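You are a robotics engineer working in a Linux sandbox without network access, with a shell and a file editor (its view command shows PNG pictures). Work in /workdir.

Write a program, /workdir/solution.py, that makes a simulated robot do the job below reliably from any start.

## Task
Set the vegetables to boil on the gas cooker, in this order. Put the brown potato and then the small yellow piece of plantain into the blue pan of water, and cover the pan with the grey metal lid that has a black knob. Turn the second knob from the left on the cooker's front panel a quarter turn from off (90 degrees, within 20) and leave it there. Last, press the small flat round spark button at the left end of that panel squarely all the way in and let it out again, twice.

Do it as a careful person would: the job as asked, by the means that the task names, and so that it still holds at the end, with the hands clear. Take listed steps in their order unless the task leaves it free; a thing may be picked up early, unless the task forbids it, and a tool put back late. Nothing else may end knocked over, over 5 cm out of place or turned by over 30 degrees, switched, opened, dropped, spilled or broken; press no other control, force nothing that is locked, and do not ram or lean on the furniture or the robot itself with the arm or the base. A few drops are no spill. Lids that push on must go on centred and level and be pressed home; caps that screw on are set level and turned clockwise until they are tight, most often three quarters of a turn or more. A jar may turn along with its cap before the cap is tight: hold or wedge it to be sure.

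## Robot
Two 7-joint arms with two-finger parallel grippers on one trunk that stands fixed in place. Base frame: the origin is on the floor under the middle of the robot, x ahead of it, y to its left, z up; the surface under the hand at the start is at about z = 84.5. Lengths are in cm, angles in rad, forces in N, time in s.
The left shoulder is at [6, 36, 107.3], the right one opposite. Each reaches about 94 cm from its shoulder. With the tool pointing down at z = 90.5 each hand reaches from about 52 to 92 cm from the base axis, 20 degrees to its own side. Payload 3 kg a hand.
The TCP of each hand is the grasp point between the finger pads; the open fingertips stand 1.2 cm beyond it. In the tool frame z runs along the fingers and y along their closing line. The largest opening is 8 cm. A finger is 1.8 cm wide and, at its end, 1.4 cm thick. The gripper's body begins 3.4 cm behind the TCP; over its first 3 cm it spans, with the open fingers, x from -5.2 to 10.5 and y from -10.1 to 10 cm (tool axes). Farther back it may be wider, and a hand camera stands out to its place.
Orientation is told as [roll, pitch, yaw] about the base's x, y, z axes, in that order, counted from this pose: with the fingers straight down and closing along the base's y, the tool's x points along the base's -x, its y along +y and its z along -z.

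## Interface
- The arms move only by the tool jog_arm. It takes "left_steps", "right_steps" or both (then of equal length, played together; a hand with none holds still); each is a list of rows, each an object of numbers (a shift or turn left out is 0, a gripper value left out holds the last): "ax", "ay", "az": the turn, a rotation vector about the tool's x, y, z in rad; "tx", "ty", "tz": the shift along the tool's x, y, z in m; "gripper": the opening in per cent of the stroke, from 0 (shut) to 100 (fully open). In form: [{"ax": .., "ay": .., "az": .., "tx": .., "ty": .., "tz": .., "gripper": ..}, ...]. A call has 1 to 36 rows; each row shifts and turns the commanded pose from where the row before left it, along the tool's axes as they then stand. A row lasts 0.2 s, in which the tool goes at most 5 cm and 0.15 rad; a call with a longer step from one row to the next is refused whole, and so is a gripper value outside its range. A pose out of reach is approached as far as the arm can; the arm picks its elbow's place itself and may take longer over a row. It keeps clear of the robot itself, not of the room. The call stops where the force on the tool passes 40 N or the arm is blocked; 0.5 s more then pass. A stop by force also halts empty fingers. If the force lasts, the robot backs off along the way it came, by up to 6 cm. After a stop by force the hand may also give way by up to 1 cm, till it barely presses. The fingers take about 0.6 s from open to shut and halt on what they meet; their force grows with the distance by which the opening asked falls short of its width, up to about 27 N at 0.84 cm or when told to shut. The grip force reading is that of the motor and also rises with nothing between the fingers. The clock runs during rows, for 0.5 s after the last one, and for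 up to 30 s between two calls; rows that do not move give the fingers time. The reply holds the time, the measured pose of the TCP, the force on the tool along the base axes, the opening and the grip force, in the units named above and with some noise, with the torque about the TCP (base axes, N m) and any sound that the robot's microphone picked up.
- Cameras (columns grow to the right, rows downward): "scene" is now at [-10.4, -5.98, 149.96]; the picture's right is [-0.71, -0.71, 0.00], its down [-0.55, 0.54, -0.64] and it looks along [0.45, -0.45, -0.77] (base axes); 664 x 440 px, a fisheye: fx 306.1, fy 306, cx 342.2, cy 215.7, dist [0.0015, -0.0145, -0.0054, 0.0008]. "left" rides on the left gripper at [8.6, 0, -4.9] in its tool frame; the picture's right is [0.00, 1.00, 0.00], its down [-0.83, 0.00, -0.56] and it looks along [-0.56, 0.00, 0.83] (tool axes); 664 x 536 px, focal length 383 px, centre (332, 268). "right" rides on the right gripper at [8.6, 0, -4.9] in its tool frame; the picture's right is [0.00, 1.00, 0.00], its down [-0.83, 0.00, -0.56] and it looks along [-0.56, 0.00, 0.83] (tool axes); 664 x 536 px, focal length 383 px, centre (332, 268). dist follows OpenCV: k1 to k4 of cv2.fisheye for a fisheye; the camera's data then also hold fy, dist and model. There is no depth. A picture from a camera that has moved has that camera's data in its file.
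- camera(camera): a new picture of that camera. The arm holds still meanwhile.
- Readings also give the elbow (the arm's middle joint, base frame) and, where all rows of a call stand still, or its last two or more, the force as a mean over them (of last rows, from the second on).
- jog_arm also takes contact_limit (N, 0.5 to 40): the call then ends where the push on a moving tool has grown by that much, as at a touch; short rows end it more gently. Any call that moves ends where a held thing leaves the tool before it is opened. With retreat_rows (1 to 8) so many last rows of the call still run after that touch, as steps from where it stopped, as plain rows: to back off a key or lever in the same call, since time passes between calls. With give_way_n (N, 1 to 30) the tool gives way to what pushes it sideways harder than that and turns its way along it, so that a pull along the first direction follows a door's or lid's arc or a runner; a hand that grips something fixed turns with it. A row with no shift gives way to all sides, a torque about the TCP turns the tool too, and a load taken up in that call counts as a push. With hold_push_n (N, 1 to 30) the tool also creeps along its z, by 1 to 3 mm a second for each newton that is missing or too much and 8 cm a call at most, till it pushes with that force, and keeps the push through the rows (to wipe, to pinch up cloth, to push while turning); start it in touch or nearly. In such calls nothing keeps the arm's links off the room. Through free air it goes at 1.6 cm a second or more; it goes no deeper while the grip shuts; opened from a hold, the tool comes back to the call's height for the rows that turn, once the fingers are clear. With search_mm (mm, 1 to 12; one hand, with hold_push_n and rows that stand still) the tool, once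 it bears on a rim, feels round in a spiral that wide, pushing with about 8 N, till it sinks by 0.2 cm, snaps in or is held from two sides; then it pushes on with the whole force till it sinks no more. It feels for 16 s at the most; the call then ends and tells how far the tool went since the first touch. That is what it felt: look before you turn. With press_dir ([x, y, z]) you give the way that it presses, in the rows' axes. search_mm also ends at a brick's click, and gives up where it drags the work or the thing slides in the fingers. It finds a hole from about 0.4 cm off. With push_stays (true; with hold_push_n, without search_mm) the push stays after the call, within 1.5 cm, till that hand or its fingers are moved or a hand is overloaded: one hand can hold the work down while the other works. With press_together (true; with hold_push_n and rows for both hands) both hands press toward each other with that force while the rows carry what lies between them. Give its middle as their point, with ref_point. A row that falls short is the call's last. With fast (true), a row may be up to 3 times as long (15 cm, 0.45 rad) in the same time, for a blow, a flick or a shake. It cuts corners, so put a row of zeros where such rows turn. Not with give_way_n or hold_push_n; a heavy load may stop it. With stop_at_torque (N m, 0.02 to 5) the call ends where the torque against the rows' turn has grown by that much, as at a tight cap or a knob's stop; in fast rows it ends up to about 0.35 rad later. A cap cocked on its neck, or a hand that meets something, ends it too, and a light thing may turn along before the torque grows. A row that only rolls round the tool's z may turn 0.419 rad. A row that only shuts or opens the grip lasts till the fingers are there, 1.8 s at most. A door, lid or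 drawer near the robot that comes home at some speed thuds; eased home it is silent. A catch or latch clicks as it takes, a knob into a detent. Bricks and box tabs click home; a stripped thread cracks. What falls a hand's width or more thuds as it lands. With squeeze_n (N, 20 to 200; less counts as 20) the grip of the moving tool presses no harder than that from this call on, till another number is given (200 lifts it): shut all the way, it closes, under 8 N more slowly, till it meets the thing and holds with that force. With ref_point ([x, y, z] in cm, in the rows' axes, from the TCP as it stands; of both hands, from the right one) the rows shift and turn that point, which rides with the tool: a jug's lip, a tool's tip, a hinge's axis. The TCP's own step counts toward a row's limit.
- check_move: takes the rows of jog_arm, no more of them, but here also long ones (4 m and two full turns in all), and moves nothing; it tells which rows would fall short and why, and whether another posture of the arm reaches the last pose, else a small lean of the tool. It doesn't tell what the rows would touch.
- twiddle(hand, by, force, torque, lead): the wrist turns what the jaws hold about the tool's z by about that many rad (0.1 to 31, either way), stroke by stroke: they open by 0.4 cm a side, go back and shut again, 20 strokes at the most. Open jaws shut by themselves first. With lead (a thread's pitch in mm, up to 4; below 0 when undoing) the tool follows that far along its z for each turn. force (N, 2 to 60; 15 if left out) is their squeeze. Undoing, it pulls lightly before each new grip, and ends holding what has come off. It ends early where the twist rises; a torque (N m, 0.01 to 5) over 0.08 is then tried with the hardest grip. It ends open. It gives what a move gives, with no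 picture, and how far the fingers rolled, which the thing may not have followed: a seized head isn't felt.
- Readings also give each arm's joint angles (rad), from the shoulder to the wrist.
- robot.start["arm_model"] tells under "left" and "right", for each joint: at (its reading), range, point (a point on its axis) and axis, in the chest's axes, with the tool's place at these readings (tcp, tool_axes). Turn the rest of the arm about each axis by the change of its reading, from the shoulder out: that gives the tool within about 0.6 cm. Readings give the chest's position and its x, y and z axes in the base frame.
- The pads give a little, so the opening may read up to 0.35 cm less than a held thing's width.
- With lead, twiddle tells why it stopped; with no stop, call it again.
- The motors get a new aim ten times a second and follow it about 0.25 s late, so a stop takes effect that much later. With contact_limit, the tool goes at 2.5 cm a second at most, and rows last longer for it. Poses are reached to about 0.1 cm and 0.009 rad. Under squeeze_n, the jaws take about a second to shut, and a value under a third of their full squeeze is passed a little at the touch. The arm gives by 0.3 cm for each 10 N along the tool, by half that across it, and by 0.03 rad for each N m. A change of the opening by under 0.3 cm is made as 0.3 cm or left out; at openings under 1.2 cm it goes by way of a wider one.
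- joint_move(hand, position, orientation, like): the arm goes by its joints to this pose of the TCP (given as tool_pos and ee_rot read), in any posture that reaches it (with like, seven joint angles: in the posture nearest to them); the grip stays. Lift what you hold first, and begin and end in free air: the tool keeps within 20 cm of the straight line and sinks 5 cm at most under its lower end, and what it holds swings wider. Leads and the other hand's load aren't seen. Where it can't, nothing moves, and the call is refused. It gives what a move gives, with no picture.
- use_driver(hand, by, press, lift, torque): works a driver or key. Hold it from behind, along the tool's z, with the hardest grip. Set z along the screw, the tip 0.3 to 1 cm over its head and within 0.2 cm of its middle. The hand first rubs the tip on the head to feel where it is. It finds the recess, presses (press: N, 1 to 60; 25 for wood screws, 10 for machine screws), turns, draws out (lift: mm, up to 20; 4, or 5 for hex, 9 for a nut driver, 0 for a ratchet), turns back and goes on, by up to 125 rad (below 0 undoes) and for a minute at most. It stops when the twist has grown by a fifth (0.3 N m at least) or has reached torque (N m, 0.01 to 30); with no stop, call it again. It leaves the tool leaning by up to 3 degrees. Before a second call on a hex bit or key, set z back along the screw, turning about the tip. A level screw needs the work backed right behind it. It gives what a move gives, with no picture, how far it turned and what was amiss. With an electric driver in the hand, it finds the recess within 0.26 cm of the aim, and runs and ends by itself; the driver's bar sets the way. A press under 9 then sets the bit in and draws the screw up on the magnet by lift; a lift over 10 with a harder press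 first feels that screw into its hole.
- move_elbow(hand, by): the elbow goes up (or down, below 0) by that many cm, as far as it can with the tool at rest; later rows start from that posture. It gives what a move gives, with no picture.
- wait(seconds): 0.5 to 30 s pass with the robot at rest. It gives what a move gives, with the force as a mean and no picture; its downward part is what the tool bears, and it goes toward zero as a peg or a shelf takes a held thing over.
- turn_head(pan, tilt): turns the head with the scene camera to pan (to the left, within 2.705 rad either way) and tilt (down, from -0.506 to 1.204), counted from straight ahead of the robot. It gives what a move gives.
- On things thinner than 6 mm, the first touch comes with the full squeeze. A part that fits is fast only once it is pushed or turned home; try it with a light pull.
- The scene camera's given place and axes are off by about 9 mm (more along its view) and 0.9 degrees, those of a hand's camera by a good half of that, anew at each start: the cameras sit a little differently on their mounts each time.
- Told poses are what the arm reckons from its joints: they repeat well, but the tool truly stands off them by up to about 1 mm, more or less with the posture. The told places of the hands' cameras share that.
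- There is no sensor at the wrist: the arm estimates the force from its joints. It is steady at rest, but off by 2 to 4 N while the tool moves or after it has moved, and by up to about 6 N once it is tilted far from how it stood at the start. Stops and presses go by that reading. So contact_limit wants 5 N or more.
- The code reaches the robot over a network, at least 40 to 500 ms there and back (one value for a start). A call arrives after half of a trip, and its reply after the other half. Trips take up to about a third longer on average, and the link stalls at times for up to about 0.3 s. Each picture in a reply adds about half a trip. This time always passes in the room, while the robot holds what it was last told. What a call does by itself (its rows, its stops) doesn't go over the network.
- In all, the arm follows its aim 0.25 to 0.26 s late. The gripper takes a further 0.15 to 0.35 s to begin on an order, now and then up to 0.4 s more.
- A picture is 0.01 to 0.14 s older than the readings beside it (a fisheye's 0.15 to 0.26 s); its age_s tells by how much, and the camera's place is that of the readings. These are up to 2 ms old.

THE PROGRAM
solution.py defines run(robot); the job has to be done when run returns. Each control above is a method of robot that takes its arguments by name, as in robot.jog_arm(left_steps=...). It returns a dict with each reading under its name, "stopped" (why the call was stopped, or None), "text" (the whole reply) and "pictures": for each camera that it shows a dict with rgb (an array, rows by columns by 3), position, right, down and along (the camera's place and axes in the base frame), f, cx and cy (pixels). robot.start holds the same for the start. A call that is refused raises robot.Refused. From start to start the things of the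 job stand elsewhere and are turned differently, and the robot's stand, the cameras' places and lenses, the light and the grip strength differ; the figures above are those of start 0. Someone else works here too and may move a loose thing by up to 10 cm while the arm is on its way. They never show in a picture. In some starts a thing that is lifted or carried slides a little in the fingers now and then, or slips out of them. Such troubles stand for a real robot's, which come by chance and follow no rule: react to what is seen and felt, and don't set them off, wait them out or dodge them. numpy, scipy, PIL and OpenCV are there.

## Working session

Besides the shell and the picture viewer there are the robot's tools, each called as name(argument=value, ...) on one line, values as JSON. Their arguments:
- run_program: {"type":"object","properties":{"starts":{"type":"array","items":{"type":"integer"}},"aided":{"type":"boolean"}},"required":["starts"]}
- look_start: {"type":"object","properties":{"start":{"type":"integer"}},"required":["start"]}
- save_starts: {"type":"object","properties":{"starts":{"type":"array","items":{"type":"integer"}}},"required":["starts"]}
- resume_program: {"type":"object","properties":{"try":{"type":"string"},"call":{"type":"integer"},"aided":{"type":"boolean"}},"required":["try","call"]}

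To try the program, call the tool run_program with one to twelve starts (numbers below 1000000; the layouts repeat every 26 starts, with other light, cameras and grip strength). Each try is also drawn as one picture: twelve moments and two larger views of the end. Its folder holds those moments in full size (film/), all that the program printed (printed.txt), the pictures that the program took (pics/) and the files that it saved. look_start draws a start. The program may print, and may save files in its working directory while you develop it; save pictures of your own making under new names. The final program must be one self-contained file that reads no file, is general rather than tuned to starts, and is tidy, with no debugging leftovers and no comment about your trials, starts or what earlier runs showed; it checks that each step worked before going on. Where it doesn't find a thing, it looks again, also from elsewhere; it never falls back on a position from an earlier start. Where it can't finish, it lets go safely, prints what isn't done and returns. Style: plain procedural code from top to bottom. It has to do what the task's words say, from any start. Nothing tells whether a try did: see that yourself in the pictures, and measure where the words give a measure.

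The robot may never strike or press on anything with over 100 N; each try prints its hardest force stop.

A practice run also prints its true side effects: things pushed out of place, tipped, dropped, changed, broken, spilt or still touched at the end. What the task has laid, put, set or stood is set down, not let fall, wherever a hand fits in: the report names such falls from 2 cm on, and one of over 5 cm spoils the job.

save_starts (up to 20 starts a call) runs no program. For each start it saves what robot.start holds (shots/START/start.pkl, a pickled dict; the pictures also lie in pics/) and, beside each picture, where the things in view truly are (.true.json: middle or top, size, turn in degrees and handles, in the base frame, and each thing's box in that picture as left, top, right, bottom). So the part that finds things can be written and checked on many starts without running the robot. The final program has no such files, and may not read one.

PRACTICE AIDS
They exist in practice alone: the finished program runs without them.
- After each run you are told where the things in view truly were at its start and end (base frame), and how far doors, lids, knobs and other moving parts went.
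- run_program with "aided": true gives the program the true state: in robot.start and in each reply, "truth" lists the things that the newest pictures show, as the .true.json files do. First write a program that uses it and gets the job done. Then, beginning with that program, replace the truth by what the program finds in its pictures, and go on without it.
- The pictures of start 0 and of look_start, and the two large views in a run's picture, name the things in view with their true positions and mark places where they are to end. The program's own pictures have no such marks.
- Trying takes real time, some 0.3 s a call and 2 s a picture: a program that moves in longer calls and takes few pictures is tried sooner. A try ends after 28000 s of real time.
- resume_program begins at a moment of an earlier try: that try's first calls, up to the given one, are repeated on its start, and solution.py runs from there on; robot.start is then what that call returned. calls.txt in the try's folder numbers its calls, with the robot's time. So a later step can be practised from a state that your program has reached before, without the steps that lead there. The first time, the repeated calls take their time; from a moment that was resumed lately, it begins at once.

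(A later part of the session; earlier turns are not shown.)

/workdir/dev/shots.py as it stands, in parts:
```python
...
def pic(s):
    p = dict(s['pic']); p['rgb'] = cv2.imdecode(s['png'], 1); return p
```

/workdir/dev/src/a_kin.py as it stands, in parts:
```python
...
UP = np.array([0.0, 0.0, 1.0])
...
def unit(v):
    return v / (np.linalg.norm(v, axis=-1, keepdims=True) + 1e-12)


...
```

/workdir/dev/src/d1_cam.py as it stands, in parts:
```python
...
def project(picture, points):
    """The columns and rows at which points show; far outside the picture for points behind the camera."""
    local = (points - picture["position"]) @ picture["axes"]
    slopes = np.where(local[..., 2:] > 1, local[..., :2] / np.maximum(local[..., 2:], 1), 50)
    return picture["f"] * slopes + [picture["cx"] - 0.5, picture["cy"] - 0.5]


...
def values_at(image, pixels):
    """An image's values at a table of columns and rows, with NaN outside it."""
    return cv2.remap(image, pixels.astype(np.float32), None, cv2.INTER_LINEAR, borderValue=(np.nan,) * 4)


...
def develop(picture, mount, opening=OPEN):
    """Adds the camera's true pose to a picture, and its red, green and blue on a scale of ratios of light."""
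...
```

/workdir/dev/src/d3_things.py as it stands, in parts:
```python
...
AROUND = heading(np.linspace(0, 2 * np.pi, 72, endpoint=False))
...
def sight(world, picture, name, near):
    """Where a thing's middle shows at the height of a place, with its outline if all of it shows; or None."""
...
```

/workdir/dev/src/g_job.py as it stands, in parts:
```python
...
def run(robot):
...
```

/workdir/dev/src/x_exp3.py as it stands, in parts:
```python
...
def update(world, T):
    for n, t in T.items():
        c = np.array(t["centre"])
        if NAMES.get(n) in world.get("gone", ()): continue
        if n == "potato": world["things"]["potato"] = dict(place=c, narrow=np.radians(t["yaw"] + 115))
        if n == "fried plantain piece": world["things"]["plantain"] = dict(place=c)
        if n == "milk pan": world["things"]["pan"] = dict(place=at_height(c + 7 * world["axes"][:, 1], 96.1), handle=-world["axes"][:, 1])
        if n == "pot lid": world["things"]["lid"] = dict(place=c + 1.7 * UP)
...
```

```bash
cd /workdir/dev; cut -c1-190 /workdir/runs/124_start221/log.txt | grep -v "= glimpse" | sed -n 1,330p | grep -v "= sight" | awk 'NR<=215'
```

```text
   = find_hob -> [0.09, [58.97, -48.65, 0.0], [[1.0, 0.0, 0.0], [0.0, 1.0, 0.0], [0.0, 0.0, 1.0]]] cpu 1.9
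   = find_hob -> [0.25, [58.59, -48.47, 0.0], [[1.0, 0.0, 0.0], [0.0, 1.0, 0.0], [0.0, 0.0, 1.0]]] cpu 1.9
   = pan_rim -> [18.03, 6.48, 96.1] cpu 0.0
1 t7 joint l survey>search>reach>park>travel [-20.9, 52.4, 124.7] w 8.0 0.0 F [1.1, 3.2, 1.1] 
2 t9 joint l survey>search>reach>park>travel [-25.1, 61.6, 119.4] w 8.0 0.0 F [0.8, 1.6, 0.7] 
3 t11 joint l survey>search>reach>park>travel [-30.2, 69.1, 111.5] w 8.0 0.0 F [-0.9, 2.5, -0.1] 
4 t15 jog_a r survey>search>reach>jog [17.3, -2.7, 107.4] w 8.0 0.0 F [-0.6, 0.4, -0.4] 
   = reach -> {'hand': 'right', 'cost': 0.0, 'total': 0.98} cpu 0.1
5 pic 0 right survey>survey>search>snap
6 t18 jog_a r survey>search>reach>jog [11.5, -17.9, 107.4] w 8.0 0.0 F [0.6, -0.1, -0.9] 
   = reach -> {'hand': 'right', 'cost': 0.0, 'total': 0.45} cpu 0.1
7 pic 1 right survey>survey>search>snap
   = origin [ 58.58589359 -48.47152393   0.        ] 0.0
8 t22 jog_a r view_pan>look_round>reach_view>reach>jog [13.5, 8.2, 106.7] w 8.0 0.0 F [-1.6, 0.1, -1.6] 
   = reach -> {'hand': 'right', 'cost': 0.0, 'total': 2.42} cpu 0.1
9 t23 jog_a r view_pan>look_round>jog [13.5, 8.2, 106.8] w 8.0 0.0 F [-0.1, 0.7, -2.5] 
10 pic 2 right put_in_pan>view_pan>look_round>snap
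11 t25 jog_a r view_pan>look_round>jog [19.0, 1.8, 106.9] w 8.0 0.1 F [1.2, -0.1, 0.2] 
12 pic 3 right put_in_pan>view_pan>look_round>snap
13 t27 jog_a r view_pan>look_round>jog [10.6, 0.2, 105.7] w 8.0 0.1 F [0.4, 2.1, -1.4] 
14 pic 4 right put_in_pan>view_pan>look_round>snap
   = pan_rim -> [18.42, 6.19, 96.1] cpu 0.0
   = pan_rim -> [18.41, 6.17, 96.1] cpu 0.0
   = pan_rim -> [18.43, 6.17, 96.1] cpu 0.0
   = pan_handle -> [-0.0, -1.0, 0.0] cpu 0.1
15 t31 joint r locate>inspect>look_round>reach_view>reach>travel [14.7, 2.3, 104.5] w 8.0 0.0 F [-1.0, 1.1, -0.9] 
16 t33 joint r locate>inspect>look_round>reach_view>reach>travel [19.0, 5.6, 103.8] w 8.0 0.0 F [-0.2, -0.4, -0.8] 
17 t35 joint r locate>inspect>look_round>reach_view>reach>travel [23.2, 9.9, 103.2] w 8.0 0.0 F [-0.7, 0.1, -1.2] 
18 t36 joint r locate>inspect>look_round>reach_view>reach>travel [26.9, 15.7, 102.8] w 8.0 0.1 F [-0.8, -0.1, -2.2] 
19 t38 joint r locate>inspect>look_round>reach_view>reach>travel [29.6, 22.7, 102.3] w 8.0 0.0 F [-0.1, 0.4, -1.6] 
20 t40 joint r locate>inspect>look_round>reach_view>reach>travel [31.1, 30.8, 101.6] w 8.0 0.0 F [-0.4, -0.6, -1.8] 
21 t42 joint r locate>inspect>look_round>reach_view>reach>travel [31.1, 39.5, 100.5] w 8.0 0.1 F [-0.9, 0.9, -1.0] 
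   = reach -> {'hand': 'right', 'cost': 4.0, 'total': 6.4} cpu 0.2
22 t43 jog_a r locate>inspect>look_round>jog [31.1, 39.5, 100.5] w 8.0 0.0 F [0.1, 0.0, -1.5] 
23 pic 5 right put_in_pan>locate>inspect>look_round>snap
   = pan_rim -> None cpu 0.0
24 t46 jog_a r locate>inspect>look_round>jog [33.3, 31.5, 100.5] w 8.0 0.0 F [-0.9, -0.1, -2.4] 
25 pic 6 right put_in_pan>locate>inspect>look_round>snap
   = pan_rim -> None cpu 0.0
26 t48 jog_a r locate>inspect>look_round>jog [25.0, 33.6, 100.3] w 8.0 0.1 F [0.1, 1.2, -0.8] 
27 pic 7 right put_in_pan>locate>inspect>look_round>snap
   = pan_rim -> None cpu 0.0
   = measure potato -> {'place': [37.51, 37.13, 91.37], 'closing': 1.83} cpu 0.0
28 t50 joint r take>reach>travel [29.5, 34.9, 97.5] w 8.0 0.1 F [0.3, 0.2, -2.3] 
   = reach -> {'hand': 'right', 'firm': False, 'cost': 13.24, 'total': 17.99} cpu 0.5
29 pic 8 right put_in_pan>take>still_there>snap
   = still_there right potato -> True cpu 0.1
30 t52 jog_a r take>set_fingers [29.5, 34.9, 97.4] w 8.0 0.1 F [-0.4, 0.2, -1.7] 
31 t53 jog_a r take>jog [32.6, 35.9, 95.1] w 8.0 0.0 F [0.0, 1.7, -2.3] 
32 pic 9 right put_in_pan>take>still_there>snap
   = still_there right potato -> True cpu 0.1
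33 t57 jog_a r take>jog [36.5, 36.9, 92.2] w 8.0 0.1 F [0.6, 0.3, -0.9] 
34 t59 jog_a r take>set_fingers [36.5, 36.9, 92.2] w 5.36 30.8 F [0.6, 0.1, -0.5] 
35 t60 jog_a r take>jog [36.5, 36.8, 92.8] w 5.36 30.6 F [0.4, -0.4, -3.5] 
36 t62 jog_a r carry>jog [33.3, 36.1, 98.2] w 5.36 30.9 F [-0.6, -0.6, -4.4] 
37 t67 jog_a r lower_into_pan>reach>jog [18.5, 4.2, 102.5] w 5.36 30.5 F [0.7, 0.1, -0.3] 
   = reach -> {'hand': 'right', 'cost': 0.0, 'total': 1.0} cpu 0.4
38 pic 10 right put_in_pan>lower_into_pan>snap
   = pan_rim -> [17.85, 5.53, 96.1] cpu 0.0
39 t69 jog_a r lower_into_pan>jog [18.4, 4.0, 99.6] w 5.36 31.2 F [-0.5, 0.1, -0.5] 
40 t73 jog_a r lower_into_pan>jog [18.4, 4.2, 93.8] w 5.36 30.5 F [0.0, -0.6, 0.2] STOP stopped in row 17 (right hand): the force on the tool changed by as much as was asked; the commanded p
41 t74 jog_a r lower_into_pan>release>set_fingers [18.4, 4.2, 93.9] w 6.54 0.0 F [-1.0, -0.7, 0.9] 
42 t76 jog_a r lower_into_pan>release>jog [18.5, 4.2, 102.5] w 6.55 0.0 F [0.5, 0.5, -0.3] 
43 t77 jog_a r lower_into_pan>release>set_fingers [18.5, 4.2, 102.5] w 7.94 0.0 F [0.3, 0.6, 0.0] 
44 t81 jog_a r view_pan>look_round>reach_view>reach>jog [16.5, 10.7, 106.8] w 7.94 0.0 F [-1.2, -0.9, -2.3] 
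   = reach -> {'hand': 'right', 'cost': 0.0, 'total': 1.77} cpu 0.2
45 t82 jog_a r view_pan>look_round>jog [16.5, 10.6, 106.8] w 7.94 0.1 F [-0.6, -0.1, -1.1] 
46 pic 11 right put_in_pan>view_pan>look_round>snap
47 t84 jog_a r view_pan>look_round>jog [15.7, 2.2, 106.9] w 7.94 0.0 F [-0.2, 0.9, 0.3] 
48 pic 12 right put_in_pan>view_pan>look_round>snap
49 t86 jog_a r view_pan>look_round>jog [8.7, 7.0, 105.9] w 7.94 0.0 F [-0.6, 1.3, -1.4] 
50 pic 13 right put_in_pan>view_pan>look_round>snap
   = pan_rim -> [17.93, 5.64, 96.1] cpu 0.0
   = pan_rim -> [17.94, 5.63, 96.1] cpu 0.0
   = pan_rim -> [17.9, 5.6, 96.1] cpu 0.0
   = pan_handle -> [0.07, -1.0, 0.0] cpu 0.1
51 t90 jog_a r locate>inspect>look_round>reach_view>reach>jog [9.1, 33.4, 100.6] w 7.94 0.1 F [-1.1, -0.7, -1.6] 
   = reach -> {'hand': 'right', 'cost': 0.0, 'total': 0.72} cpu 0.1
52 t90 jog_a r locate>inspect>look_round>jog [9.2, 33.3, 100.6] w 7.94 0.1 F [0.2, -0.1, -1.5] 
53 pic 14 right put_in_pan>locate>inspect>look_round>snap
   = pan_rim -> None cpu 0.0
54 t93 jog_a r locate>inspect>look_round>jog [11.3, 25.0, 100.7] w 7.94 0.1 F [-1.4, -0.3, -1.6] 
55 pic 15 right put_in_pan>locate>inspect>look_round>snap
   = pan_rim -> None cpu 0.0
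56 t95 jog_a r locate>inspect>look_round>jog [3.1, 27.2, 99.8] w 7.94 0.1 F [-0.9, 0.2, -1.8] 
57 pic 16 right put_in_pan>locate>inspect>look_round>snap
   = pan_rim -> None cpu 0.0
   = measure plantain -> {'place': [12.6, 29.76, 89.96], 'closing': None} cpu 0.0
58 t99 joint r take>reach>travel [10.0, 29.1, 98.8] w 7.94 0.0 F [-1.9, 0.7, -0.9] 
59 t101 joint r take>reach>travel [12.6, 29.8, 99.9] w 7.94 0.1 F [-1.2, 0.1, -0.2] 
   = reach -> {'hand': 'right', 'firm': True, 'cost': 0.0, 'total': 1.3} cpu 0.3
60 pic 17 right put_in_pan>take>still_there>snap
   = still_there right plantain -> True cpu 0.1
61 t102 jog_a r take>set_fingers [12.6, 29.8, 99.9] w 5.95 0.0 F [-1.2, 0.2, -0.1] 
62 t104 jog_a r take>jog [12.6, 29.8, 95.9] w 5.95 0.1 F [0.9, -0.4, -0.6] 
63 pic 18 right put_in_pan>take>still_there>snap
   = still_there right plantain -> True cpu 0.1
64 t107 jog_a r take>jog [12.6, 29.8, 91.0] w 5.95 0.1 F [0.3, -0.4, -0.3] 
65 t109 jog_a r take>close_gently>set_fingers [12.6, 29.8, 91.0] w 3.33 12.1 F [0.2, -0.3, -0.3] 
66 t111 wait r take>close_gently [12.6, 29.8, 91.0] w 3.33 11.4 F [0.2, -0.2, -0.4] 
67 t112 jog_a r take>jog [12.7, 29.7, 91.7] w 3.33 11.4 F [-0.2, 1.0, -2.2] 
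68 pic 19 right put_in_pan>take>holds>plantain_in_hand>snap
   = plantain_in_hand right -> True cpu 0.0
69 t114 jog_a r carry>jog [12.6, 29.9, 97.0] w 3.33 12.0 F [0.7, -0.7, -0.2] 
70 pic 20 right put_in_pan>carry>holds>plantain_in_hand>snap
   = plantain_in_hand right -> True cpu 0.0
71 t119 jog_a r lower_into_pan>reach>jog [17.8, 8.6, 102.6] w 3.33 11.0 F [-0.2, 0.2, -1.8] 
   = reach -> {'hand': 'right', 'cost': 0.0, 'total': 0.9} cpu 0.2
72 pic 21 right put_in_pan>lower_into_pan>carry>holds>plantain_in_hand>snap
   = plantain_in_hand right -> True cpu 0.0
73 pic 22 right put_in_pan>lower_into_pan>snap
   = pan_rim -> [17.87, 5.49, 96.1] cpu 0.0
74 t122 jog_a r lower_into_pan>jog [17.9, 8.6, 99.5] w 3.33 11.5 F [0.3, -0.8, -1.2] 
75 t126 jog_a r lower_into_pan>jog [17.9, 8.6, 92.9] w 3.33 11.3 F [0.2, -0.7, -2.0] 
76 t127 jog_a r lower_into_pan>release>set_fingers [17.9, 8.6, 92.9] w 4.73 0.0 F [0.2, -0.7, -1.6] 
77 t129 jog_a r lower_into_pan>release>jog [18.0, 8.6, 102.5] w 4.73 0.1 F [-0.7, 0.2, -2.4] 
78 t130 jog_a r lower_into_pan>release>set_fingers [18.0, 8.7, 102.6] w 8.0 0.1 F [-0.9, 0.2, -1.4] 
79 t134 jog_a r view_pan>look_round>reach_view>reach>jog [16.0, 10.1, 106.9] w 8.0 0.1 F [-1.2, 0.5, -1.2] 
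   = reach -> {'hand': 'right', 'cost': 0.0, 'total': 1.58} cpu 0.2
80 t135 jog_a r view_pan>look_round>jog [16.1, 10.1, 106.8] w 8.0 0.1 F [-0.9, 0.4, -2.2] 
81 pic 23 right put_in_pan>view_pan>look_round>snap
82 t137 jog_a r view_pan>look_round>jog [15.2, 1.7, 106.8] w 8.0 0.1 F [-0.8, 0.7, -1.5] 
83 pic 24 right put_in_pan>view_pan>look_round>snap
84 t138 jog_a r view_pan>look_round>jog [8.2, 6.5, 105.9] w 8.0 0.2 F [-1.4, -0.2, -1.4] 
85 pic 25 right put_in_pan>view_pan>look_round>snap
   = pan_rim -> [17.96, 5.64, 96.1] cpu 0.0
   = pan_rim -> [17.92, 5.64, 96.1] cpu 0.0
   = pan_rim -> [17.9, 5.62, 96.1] cpu 0.0
   = pan_handle -> [0.07, -1.0, 0.0] cpu 0.1
86 t149 jog_a r locate>inspect>look_round>reach_view>reach>jog [25.3, -12.1, 102.5] w 8.0 0.0 F [-0.5, -0.7, 0.1] 
   = reach -> {'hand': 'right', 'cost': 0.0, 'total': 0.54} cpu 0.1
87 t150 jog_a r locate>inspect>look_round>jog [25.3, -12.2, 102.3] w 8.0 0.0 F [-2.2, -1.2, -1.1] 
88 pic 26 right cover_pan>locate>inspect>look_round>snap
   = pan_rim -> None cpu 0.0
89 t152 jog_a r locate>inspect>look_round>jog [22.3, -20.1, 102.4] w 8.0 0.1 F [-0.8, 2.8, -1.3] 
90 pic 27 right cover_pan>locate>inspect>look_round>snap
   = pan_rim -> None cpu 0.0
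91 t154 jog_a r locate>inspect>look_round>jog [16.9, -13.8, 101.6] w 8.0 0.1 F [-0.9, -0.7, -1.0] 
92 pic 28 right cover_pan>locate>inspect>look_round>snap
   = pan_rim -> None cpu 0.0
   = measure lid -> {'place': [25.97, -17.47, 91.73], 'closing': None} cpu 0.0
93 t161 joint r move_lid>take>reach>travel [19.0, -15.8, 101.0] w 8.0 0.0 F [-1.0, 0.7, -1.6] 
94 t163 joint r move_lid>take>reach>travel [20.8, -17.1, 100.3] w 8.0 0.2 F [-0.1, 0.0, -1.8] 
95 t165 joint r move_lid>take>reach>travel [22.2, -17.5, 99.9] w 8.0 0.1 F [-0.6, -1.7, -1.1] 
96 t167 joint r move_lid>take>reach>travel [23.3, -17.1, 99.6] w 8.0 0.1 F [0.4, -0.2, -1.8] 
   = reach -> {'hand': 'right', 'cost': 1.87, 'total': 5.01} cpu 3.7
97 pic 29 right cover_pan>move_lid>take>still_there>snap
   = still_there right lid -> True cpu 0.0
98 t169 jog_a r move_lid>take>set_fingers [23.3, -17.1, 99.6] w 5.49 0.0 F [0.0, -0.3, -0.7] 
99 t170 jog_a r move_lid>take>jog [24.4, -17.3, 96.8] w 5.49 0.1 F [-1.2, -0.5, -1.3] 
100 pic 30 right cover_pan>move_lid>take>still_there>snap
   = still_there right lid -> False cpu 0.1
101 t172 jog_a r move_lid>take>release>set_fingers [24.4, -17.2, 96.8] w 6.5 0.0 F [-1.0, -0.4, -0.6] 
102 t173 jog_a r move_lid>take>release>jog [23.4, -17.1, 99.5] w 6.5 0.0 F [0.8, -0.6, -0.1] 
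103 t174 jog_a r move_lid>take>release>set_fingers [23.3, -17.2, 99.6] w 8.0 0.0 F [0.7, -0.1, 0.2] 
104 t195 jog_a r locate>inspect>look_round>reach_view>reach>jog [25.3, -12.7, 102.5] w 8.0 0.1 F [-1.5, -2.1, -1.3] 
   = reach -> {'hand': 'right', 'cost': 0.0, 'total': 1.05} cpu 0.1
105 t196 jog_a r locate>inspect>look_round>jog [25.3, -12.7, 102.4] w 8.0 0.0 F [-1.0, -2.4, -0.9] 
106 pic 31 right cover_pan>locate>inspect>look_round>snap
   = pan_rim -> None cpu 0.0
107 t198 jog_a r locate>inspect>look_round>jog [22.2, -20.6, 102.5] w 8.0 0.0 F [-0.6, 0.0, 0.2] 
108 pic 32 right cover_pan>locate>inspect>look_round>snap
   = pan_rim -> None cpu 0.0
109 t200 jog_a r locate>inspect>look_round>jog [16.8, -14.0, 101.5] w 8.0 0.0 F [-1.4, -0.8, -0.7] 
110 pic 33 right cover_pan>locate>inspect>look_round>snap
   = pan_rim -> None cpu 0.0
   = measure lid -> {'place': [25.95, -17.48, 91.67], 'closing': None} cpu 0.0
111 t203 jog_a r view_pan>look_round>reach_view>reach>jog [16.0, 10.2, 106.8] w 8.0 0.0 F [0.3, -0.9, -0.9] 
   = reach -> {'hand': 'right', 'cost': 0.0, 'total': 1.15} cpu 0.2
112 t204 jog_a r view_pan>look_round>jog [16.0, 10.1, 106.8] w 8.0 0.1 F [-0.9, 0.8, -0.4] 
113 pic 34 right cover_pan>view_pan>look_round>snap
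114 t206 jog_a r view_pan>look_round>jog [15.2, 1.8, 106.8] w 8.0 0.1 F [-1.4, -0.1, -1.6] 
115 pic 35 right cover_pan>view_pan>look_round>snap
116 t209 jog_a r view_pan>look_round>jog [8.3, 6.4, 105.9] w 8.0 0.1 F [0.0, -0.4, -0.2] 
117 pic 36 right cover_pan>view_pan>look_round>snap
   = pan_rim -> [17.95, 5.64, 96.1] cpu 0.0
   = pan_rim -> [17.93, 5.6, 96.1] cpu 0.0
   = pan_rim -> [17.92, 5.65, 96.1] cpu 0.0
   = pan_handle -> [0.07, -1.0, 0.0] cpu 0.1
118 t216 joint r move_lid>take>reach>travel [14.4, 0.4, 106.3] w 8.0 0.1 F [0.1, -1.0, -3.0] 
119 t218 joint r move_lid>take>reach>travel [18.8, -6.3, 105.0] w 8.0 0.1 F [-0.9, -0.1, -0.9] 
120 t220 joint r move_lid>take>reach>travel [21.7, -12.5, 102.5] w 8.0 0.0 F [-0.3, -0.4, -0.5] 
121 t222 joint r move_lid>take>reach>travel [23.4, -17.1, 99.5] w 8.0 0.1 F [0.4, 0.4, -0.9] 
   = reach -> {'hand': 'right', 'cost': 1.87, 'total': 5.27} cpu 3.7
122 pic 37 right cover_pan>move_lid>take>still_there>snap
   = still_there right lid -> True cpu 0.0
123 t224 jog_a r move_lid>take>set_fingers [23.4, -17.1, 99.6] w 5.49 0.1 F [0.4, 0.5, -0.8] 
124 t225 jog_a r move_lid>take>jog [24.4, -17.3, 96.8] w 5.49 0.1 F [-1.5, 0.7, -0.8] 
125 pic 38 right cover_pan>move_lid>take>still_there>snap
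   = still_there right lid -> False cpu 0.1
126 t226 jog_a r move_lid>take>release>set_fingers [24.3, -17.3, 96.7] w 6.5 0.0 F [-0.3, 0.7, -0.7] 
127 t227 jog_a r move_lid>take>release>jog [23.4, -17.2, 99.5] w 6.5 0.0 F [-0.2, 0.6, -0.6] 
128 t229 jog_a r move_lid>take>release>set_fingers [23.4, -17.1, 99.6] w 8.0 0.1 F [-0.3, 0.3, -1.3] 
129 t249 jog_a r locate>inspect>look_round>reach_view>reach>jog [25.2, -12.6, 102.3] w 8.0 0.0 F [-1.2, 0.4, -1.1] 
   = reach -> {'hand': 'right', 'cost': 0.0, 'total': 1.05} cpu 0.1
130 t250 jog_a r locate>inspect>look_round>jog [25.4, -12.6, 102.4] w 8.0 0.1 F [-0.8, -0.1, -1.7] 
131 pic 39 right cover_pan>locate>inspect>look_round>snap
   = pan_rim -> None cpu 0.0
132 t252 jog_a r locate>inspect>look_round>jog [22.2, -20.6, 102.5] w 8.0 0.0 F [0.0, -0.3, -2.1] 
133 pic 40 right cover_pan>locate>inspect>look_round>snap
   = pan_rim -> None cpu 0.0
134 t254 jog_a r locate>inspect>look_round>jog [16.9, -14.2, 101.4] w 8.0 0.1 F [-2.4, -0.7, -0.7] 
135 pic 41 right cover_pan>locate>inspect>look_round>snap
   = pan_rim -> None cpu 0.0
   = measure lid -> {'place': [25.97, -17.47, 91.68], 'closing': None} cpu 0.0
136 t257 jog_a r view_pan>look_round>reach_view>reach>jog [16.1, 10.2, 106.9] w 8.0 0.0 F [-1.1, 0.9, -2.7] 
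   = reach -> {'hand': 'right', 'cost': 0.0, 'total': 1.16} cpu 0.1
137 t259 jog_a r view_pan>look_round>jog [16.0, 10.3, 106.8] w 8.0 0.1 F [-0.3, -0.4, -0.8] 
138 pic 42 right cover_pan>view_pan>look_round>snap
139 t261 jog_a r view_pan>look_round>jog [15.2, 1.5, 106.9] w 8.0 0.0 F [-1.4, 0.7, -1.5] 
140 pic 43 right cover_pan>view_pan>look_round>snap
141 t263 jog_a r view_pan>look_round>jog [8.4, 6.6, 105.9] w 8.0 0.1 F [-2.1, 0.8, -0.9] 
142 pic 44 right cover_pan>view_pan>look_round>snap
   = pan_rim -> [17.95, 5.64, 96.1] cpu 0.0
   = pan_rim -> [17.96, 5.61, 96.1] cpu 0.0
```

```bash
cd /workdir/dev; grep -n "still_there right lid\|measure lid" /workdir/runs/124_start221/log.txt; python r2.py 124_start221 29,30,10,22 2 640; python - <<'E'
import sys, glob, os, numpy as np, shots
src="\n\n".join(open('src/'+f).read() for f in "a_kin.py b_plan.py c_move.py d1_cam.py d2_hob.py d3_things.py e_ways.py g_job.py".split())
S={}; exec(src,S); globals().update(S)
for d in sorted(glob.glob('/workdir/runs/029_*')+glob.glob('/workdir/runs/076_*')+glob.glob('/workdir/runs/124_*')):
  D=shots.run(os.path.basename(d))
  for i,s in enumerate(D['shots']):
    if 'move_lid>take>still' in s['tag']:
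        h=s['hand']; p=develop(shots.pic(s),np.median(s['state']['mounts'][h],axis=0),s['r'][h+'_gripper_width']); place=s['state']['things']['lid']['place']
        knob, lid = (values_at(p["tones"].mean(2), project(p, place + radius * AROUND[None] - drop * UP)) for radius, drop in ((1.0, 0.0), (4.5, 2.2)))
        w=dict(s['state']); seen=sight(w,p,'lid',place)
        off=seen and np.linalg.norm(np.cross(unit(seen["place"] - seen["eye"]), place - seen["eye"]))
        print(os.path.basename(d),i,'elev %.2f'%unit(p["position"] - place)[2],'contrast %.2f'%(np.nanpercentile(lid, 40) - np.percentile(knob, 75)),'sight',off and round(off,2))
E
```

```text
195:   = measure lid -> {'place': [25.97, -17.47, 91.73], 'closing': None} cpu 0.0
202:   = still_there right lid -> True cpu 0.0
208:   = still_there right lid -> False cpu 0.1
229:   = measure lid -> {'place': [25.95, -17.48, 91.67], 'closing': None} cpu 0.0
254:   = still_there right lid -> True cpu 0.0
260:   = still_there right lid -> False cpu 0.1
281:   = measure lid -> {'place': [25.97, -17.47, 91.68], 'closing': None} cpu 0.0
306:   = still_there right lid -> True cpu 0.0
312:   = still_there right lid -> False cpu 0.1
333:   = measure lid -> {'place': [25.98, -17.49, 91.71], 'closing': None} cpu 0.0
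355:   = still_there right lid -> True cpu 0.0
359:   = still_there right lid -> True cpu 0.0
385:   = measure lid -> {'place': [17.93, 5.75, 100.24], 'closing': None} cpu 0.0
029_start11 29 elev 0.92 contrast 2.54 sight 0.09
029_start11 30 elev 0.86 contrast 2.51 sight 0.17
029_start12 29 elev 0.84 contrast 2.36 sight 0.27
029_start12 30 elev 0.76 contrast 2.16 sight 0.41
029_start16 35 elev 0.96 contrast 2.60 sight 0.03
029_start16 36 elev 0.92 contrast 2.57 sight 0.02
029_start26 29 elev 0.86 contrast 2.61 sight 0.16
029_start26 30 elev 0.79 contrast 2.43 sight 0.21
029_start36 28 elev 0.85 contrast 2.53 sight 0.16
029_start36 29 elev 0.78 contrast 2.40 sight 0.24
029_start4 28 elev 0.83 contrast 1.96 sight 0.28
029_start4 29 elev 0.75 contrast 1.60 sight 0.28
029_start9 34 elev 0.83 contrast 1.52 sight 0.49
029_start9 35 elev 0.75 contrast 0.94 sight 0.26
076_start13 29 elev 0.48 contrast 1.62 sight 0.59
076_start13 30 elev 0.37 contrast 1.27 sight None
076_start13 37 elev 0.47 contrast 1.62 sight None
076_start13 44 elev 0.48 contrast 1.68 sight None
076_start13 51 elev 0.48 contrast 1.79 sight None
076_start13 58 elev 0.47 contrast 1.58 sight None
076_start13 65 elev 0.48 contrast 1.80 sight 0.59
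076_start13 66 elev 0.37 contrast 1.24 sight None
076_start13 73 elev 0.48 contrast 1.75 sight None
076_start3 27 elev 0.83 contrast 2.29 sight 0.25
076_start3 28 elev 0.75 contrast 2.35 sight 0.37
076_start5 28 elev 0.85 contrast 2.48 sight 0.29
076_start5 29 elev 0.78 contrast 2.46 sight 0.3
076_start6 27 elev 0.82 contrast 2.16 sight 0.22
076_start6 28 elev 0.74 contrast 1.60 sight 0.18
076_start7 27 elev 0.85 contrast 2.22 sight 0.31
076_start7 28 elev 0.79 contrast 2.01 sight 0.25
076_start8 27 elev 0.84 contrast 2.37 sight 0.19
076_start8 28 elev 0.76 contrast 2.17 sight 0.32
124_start221 29 elev 0.60 contrast 1.76 sight None
124_start221 30 elev 0.50 contrast -0.08 sight None
124_start221 37 elev 0.60 contrast 1.76 sight None
124_start221 38 elev 0.50 contrast -0.06 sight None
124_start221 45 elev 0.60 contrast 1.80 sight None
124_start221 46 elev 0.50 contrast -0.08 sight None
124_start221 53 elev 0.53 contrast 1.43 sight 0.55
124_start221 54 elev 0.42 contrast 0.83 sight None
124_start222 38 elev 0.75 contrast 2.46 sight 0.36
124_start222 39 elev 0.68 contrast 2.14 sight 0.46
124_start223 27 elev 0.85 contrast 2.21 sight 0.21
124_start223 28 elev 0.78 contrast 2.04 sight 0.07
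124_start225 27 elev 0.84 contrast 2.07 sight 0.27
124_start225 28 elev 0.76 contrast 1.68 sight 0.16
124_start228 29 elev 0.92 contrast 2.41 sight 0.1
124_start228 30 elev 0.86 contrast 2.27 sight 0.18
```

View /workdir/view/a.png

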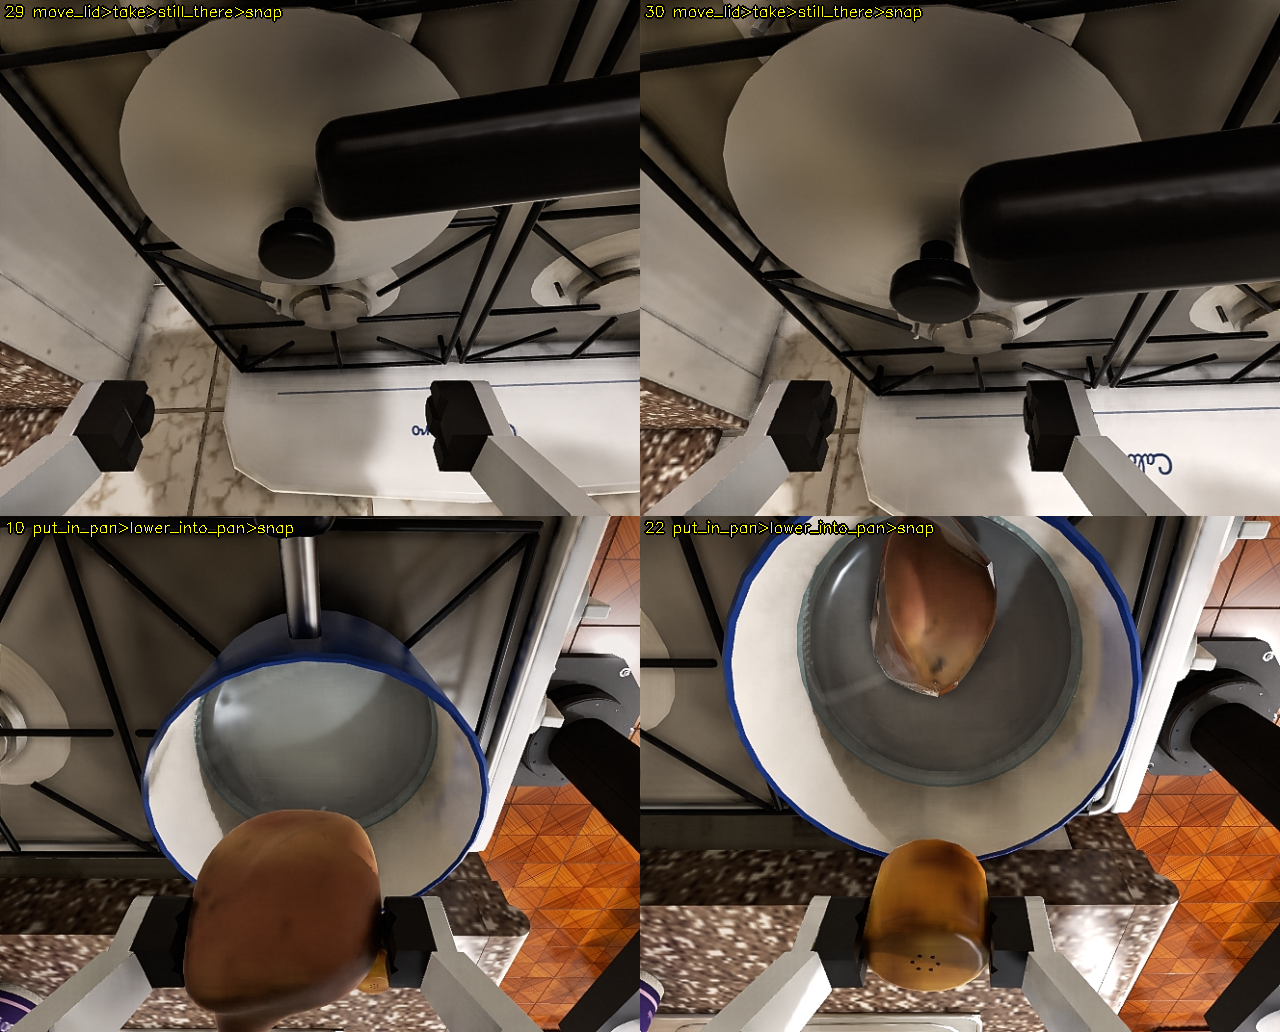

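```bash
cd /workdir/dev; for r in 124_start222 124_start223 124_start228; do grep "press_once" /workdir/runs/$r/log.txt | cut -c1-170; echo; done; grep REFUSED /workdir/runs/124*/log.txt
```

```text
177 t264 jog_a l press_once>jog [-1.4, 15.3, 80.0] w 0.0 18.8 F [-1.5, 2.0, 0.4] 
178 t265 jog_a l press_once [-1.2, 15.3, 80.1] w 0.0 19.0 F [-1.6, 2.2, 0.1] 
179 t266 jog_a l press_once [-1.1, 15.3, 80.1] w 0.0 19.5 F [-1.5, 2.9, 0.5] 
180 t267 jog_a l press_once [-0.9, 15.3, 80.0] w 0.0 18.8 F [-4.2, 3.6, 2.7] heard: click 
181 t268 jog_a l press_once [-0.9, 15.3, 80.0] w 0.0 0.0 F [-4.0, 2.4, 1.7] STOP stopped in row 3 (left hand): the force on the tool passed its limit at 40 N (the reading
182 t269 jog_a l press_once>jog [-2.1, 15.3, 80.4] w 0.0 0.1 F [-1.7, 2.7, -0.2] 
183 t270 jog_a l press_once>jog [-1.4, 15.3, 80.1] w 0.0 0.1 F [-1.8, 1.2, -0.4] 
184 t271 jog_a l press_once [-1.2, 15.3, 80.1] w 0.0 0.0 F [-3.7, 2.3, -0.3] 
185 t272 jog_a l press_once [-1.1, 15.3, 79.9] w 0.0 0.1 F [-3.2, 2.2, -0.4] 
186 t273 jog_a l press_once [-1.0, 15.3, 80.0] w 0.0 0.0 F [-4.1, 1.9, 0.5] 
187 t274 jog_a l press_once [-0.9, 15.3, 79.9] w 0.0 0.0 F [-5.2, 2.4, 0.3] heard: click 
188 t275 jog_a l press_once [-0.8, 15.3, 79.9] w 0.0 0.1 F [-14.2, 4.2, 6.1] 
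189 t276 jog_a l press_once>jog [-1.7, 15.3, 80.2] w 0.0 0.1 F [-1.0, 2.7, -0.5] 

175 t318 jog_a l press_once>jog [-1.4, 15.3, 80.1] w 0.0 26.0 F [-0.3, 0.1, -0.7] 
176 t320 jog_a l press_once [-1.2, 15.3, 80.1] w 0.0 26.1 F [-0.3, -0.4, -0.3] 
177 t321 jog_a l press_once [-1.1, 15.3, 80.0] w 0.0 26.4 F [0.0, -0.6, 0.0] 
178 t322 jog_a l press_once [-0.9, 15.2, 80.0] w 0.0 25.9 F [-1.5, -1.4, -0.5] 
179 t323 jog_a l press_once [-0.8, 15.3, 80.0] w 0.0 26.4 F [-1.2, -1.6, 1.8] heard: click 
180 t325 jog_a l press_once [-0.6, 15.2, 79.9] w 0.0 26.7 F [-12.0, 1.6, 5.9] 
181 t326 jog_a l press_once>jog [-1.8, 15.4, 80.2] w 0.0 26.6 F [0.8, 0.2, 0.5] 
182 t327 jog_a l press_once>jog [-1.4, 15.2, 80.1] w 0.0 25.9 F [-0.3, 0.8, -0.5] 
183 t328 jog_a l press_once [-1.3, 15.2, 80.0] w 0.0 26.6 F [-0.7, 0.3, 0.1] 
184 t330 jog_a l press_once [-1.1, 15.3, 80.0] w 0.0 27.1 F [-0.7, 0.0, 0.2] 
185 t331 jog_a l press_once [-0.9, 15.3, 80.0] w 0.0 26.0 F [-0.8, -0.2, 0.0] 
186 t332 jog_a l press_once [-0.8, 15.2, 79.9] w 0.0 26.3 F [-2.7, 0.0, 0.9] heard: click 
187 t334 jog_a l press_once [-0.6, 15.2, 79.9] w 0.0 26.6 F [-10.3, 0.7, 5.2] 
188 t335 jog_a l press_once>jog [-1.9, 15.4, 80.3] w 0.0 26.7 F [0.0, -1.1, 0.3] 

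168 t261 jog_a l press_once>jog [-1.4, 15.3, 80.1] w 0.0 32.2 F [0.2, -1.5, -2.5] 
169 t262 jog_a l press_once [-1.2, 15.3, 80.1] w 0.0 31.1 F [0.0, -2.0, -2.6] 
170 t263 jog_a l press_once [-1.1, 15.3, 80.0] w 0.0 31.9 F [0.4, -1.9, -2.8] 
171 t264 jog_a l press_once [-0.8, 15.3, 80.0] w 0.0 31.8 F [0.9, -2.0, -2.9] 
172 t265 jog_a l press_once [-0.7, 15.3, 80.0] w 0.0 31.5 F [1.1, -1.9, -2.9] 
173 t266 jog_a l press_once [-0.6, 15.3, 79.9] w 0.0 31.8 F [-0.7, -1.0, -0.6] heard: click 
174 t268 jog_a l press_once [-0.4, 15.3, 79.8] w 0.0 31.7 F [-8.8, 0.6, 2.8] 
175 t269 jog_a l press_once>jog [-1.9, 15.3, 80.2] w 0.0 32.1 F [1.9, -0.6, -3.2] 
176 t269 jog_a l press_once>jog [-1.3, 15.3, 80.0] w 0.0 32.0 F [1.4, -0.2, -3.6] 
177 t270 jog_a l press_once [-1.2, 15.3, 80.1] w 0.0 31.8 F [0.7, -0.2, -2.8] 
178 t271 jog_a l press_once [-1.0, 15.3, 80.1] w 0.0 31.6 F [1.1, -0.9, -2.6] 
179 t272 jog_a l press_once [-0.8, 15.3, 80.0] w 0.0 31.8 F [1.0, -2.6, -1.9] 
180 t274 jog_a l press_once [-0.6, 15.3, 79.9] w 0.0 31.6 F [-0.5, -3.8, -0.2] 
181 t275 jog_a l press_once [-0.5, 15.3, 79.9] w 0.0 31.2 F [-1.1, -3.7, 0.4] heard: click 
182 t276 jog_a l press_once [-0.4, 15.3, 79.9] w 0.0 32.1 F [-11.6, -0.8, 4.4] 
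183 t277 jog_a l press_once>jog [-1.9, 15.4, 80.2] w 0.0 31.8 F [2.6, -1.6, -2.7] 

/workdir/runs/124_start223/log.txt:  REFUSED joint_move put_in_pan>locate>inspect>look_round>reach_view>reach>park>travel it found no way there; nothing moved right [-1.57, -1.55, 0.07, 2.89, 0.15, 1.23, -0.68] [[-1.23, -0.5, 0.03, 2.6, 0.01, 1.3, -0.81], [-1.48, -1.17, 0.39, 2.82, 0.09, 1.26, -0.83]]
```

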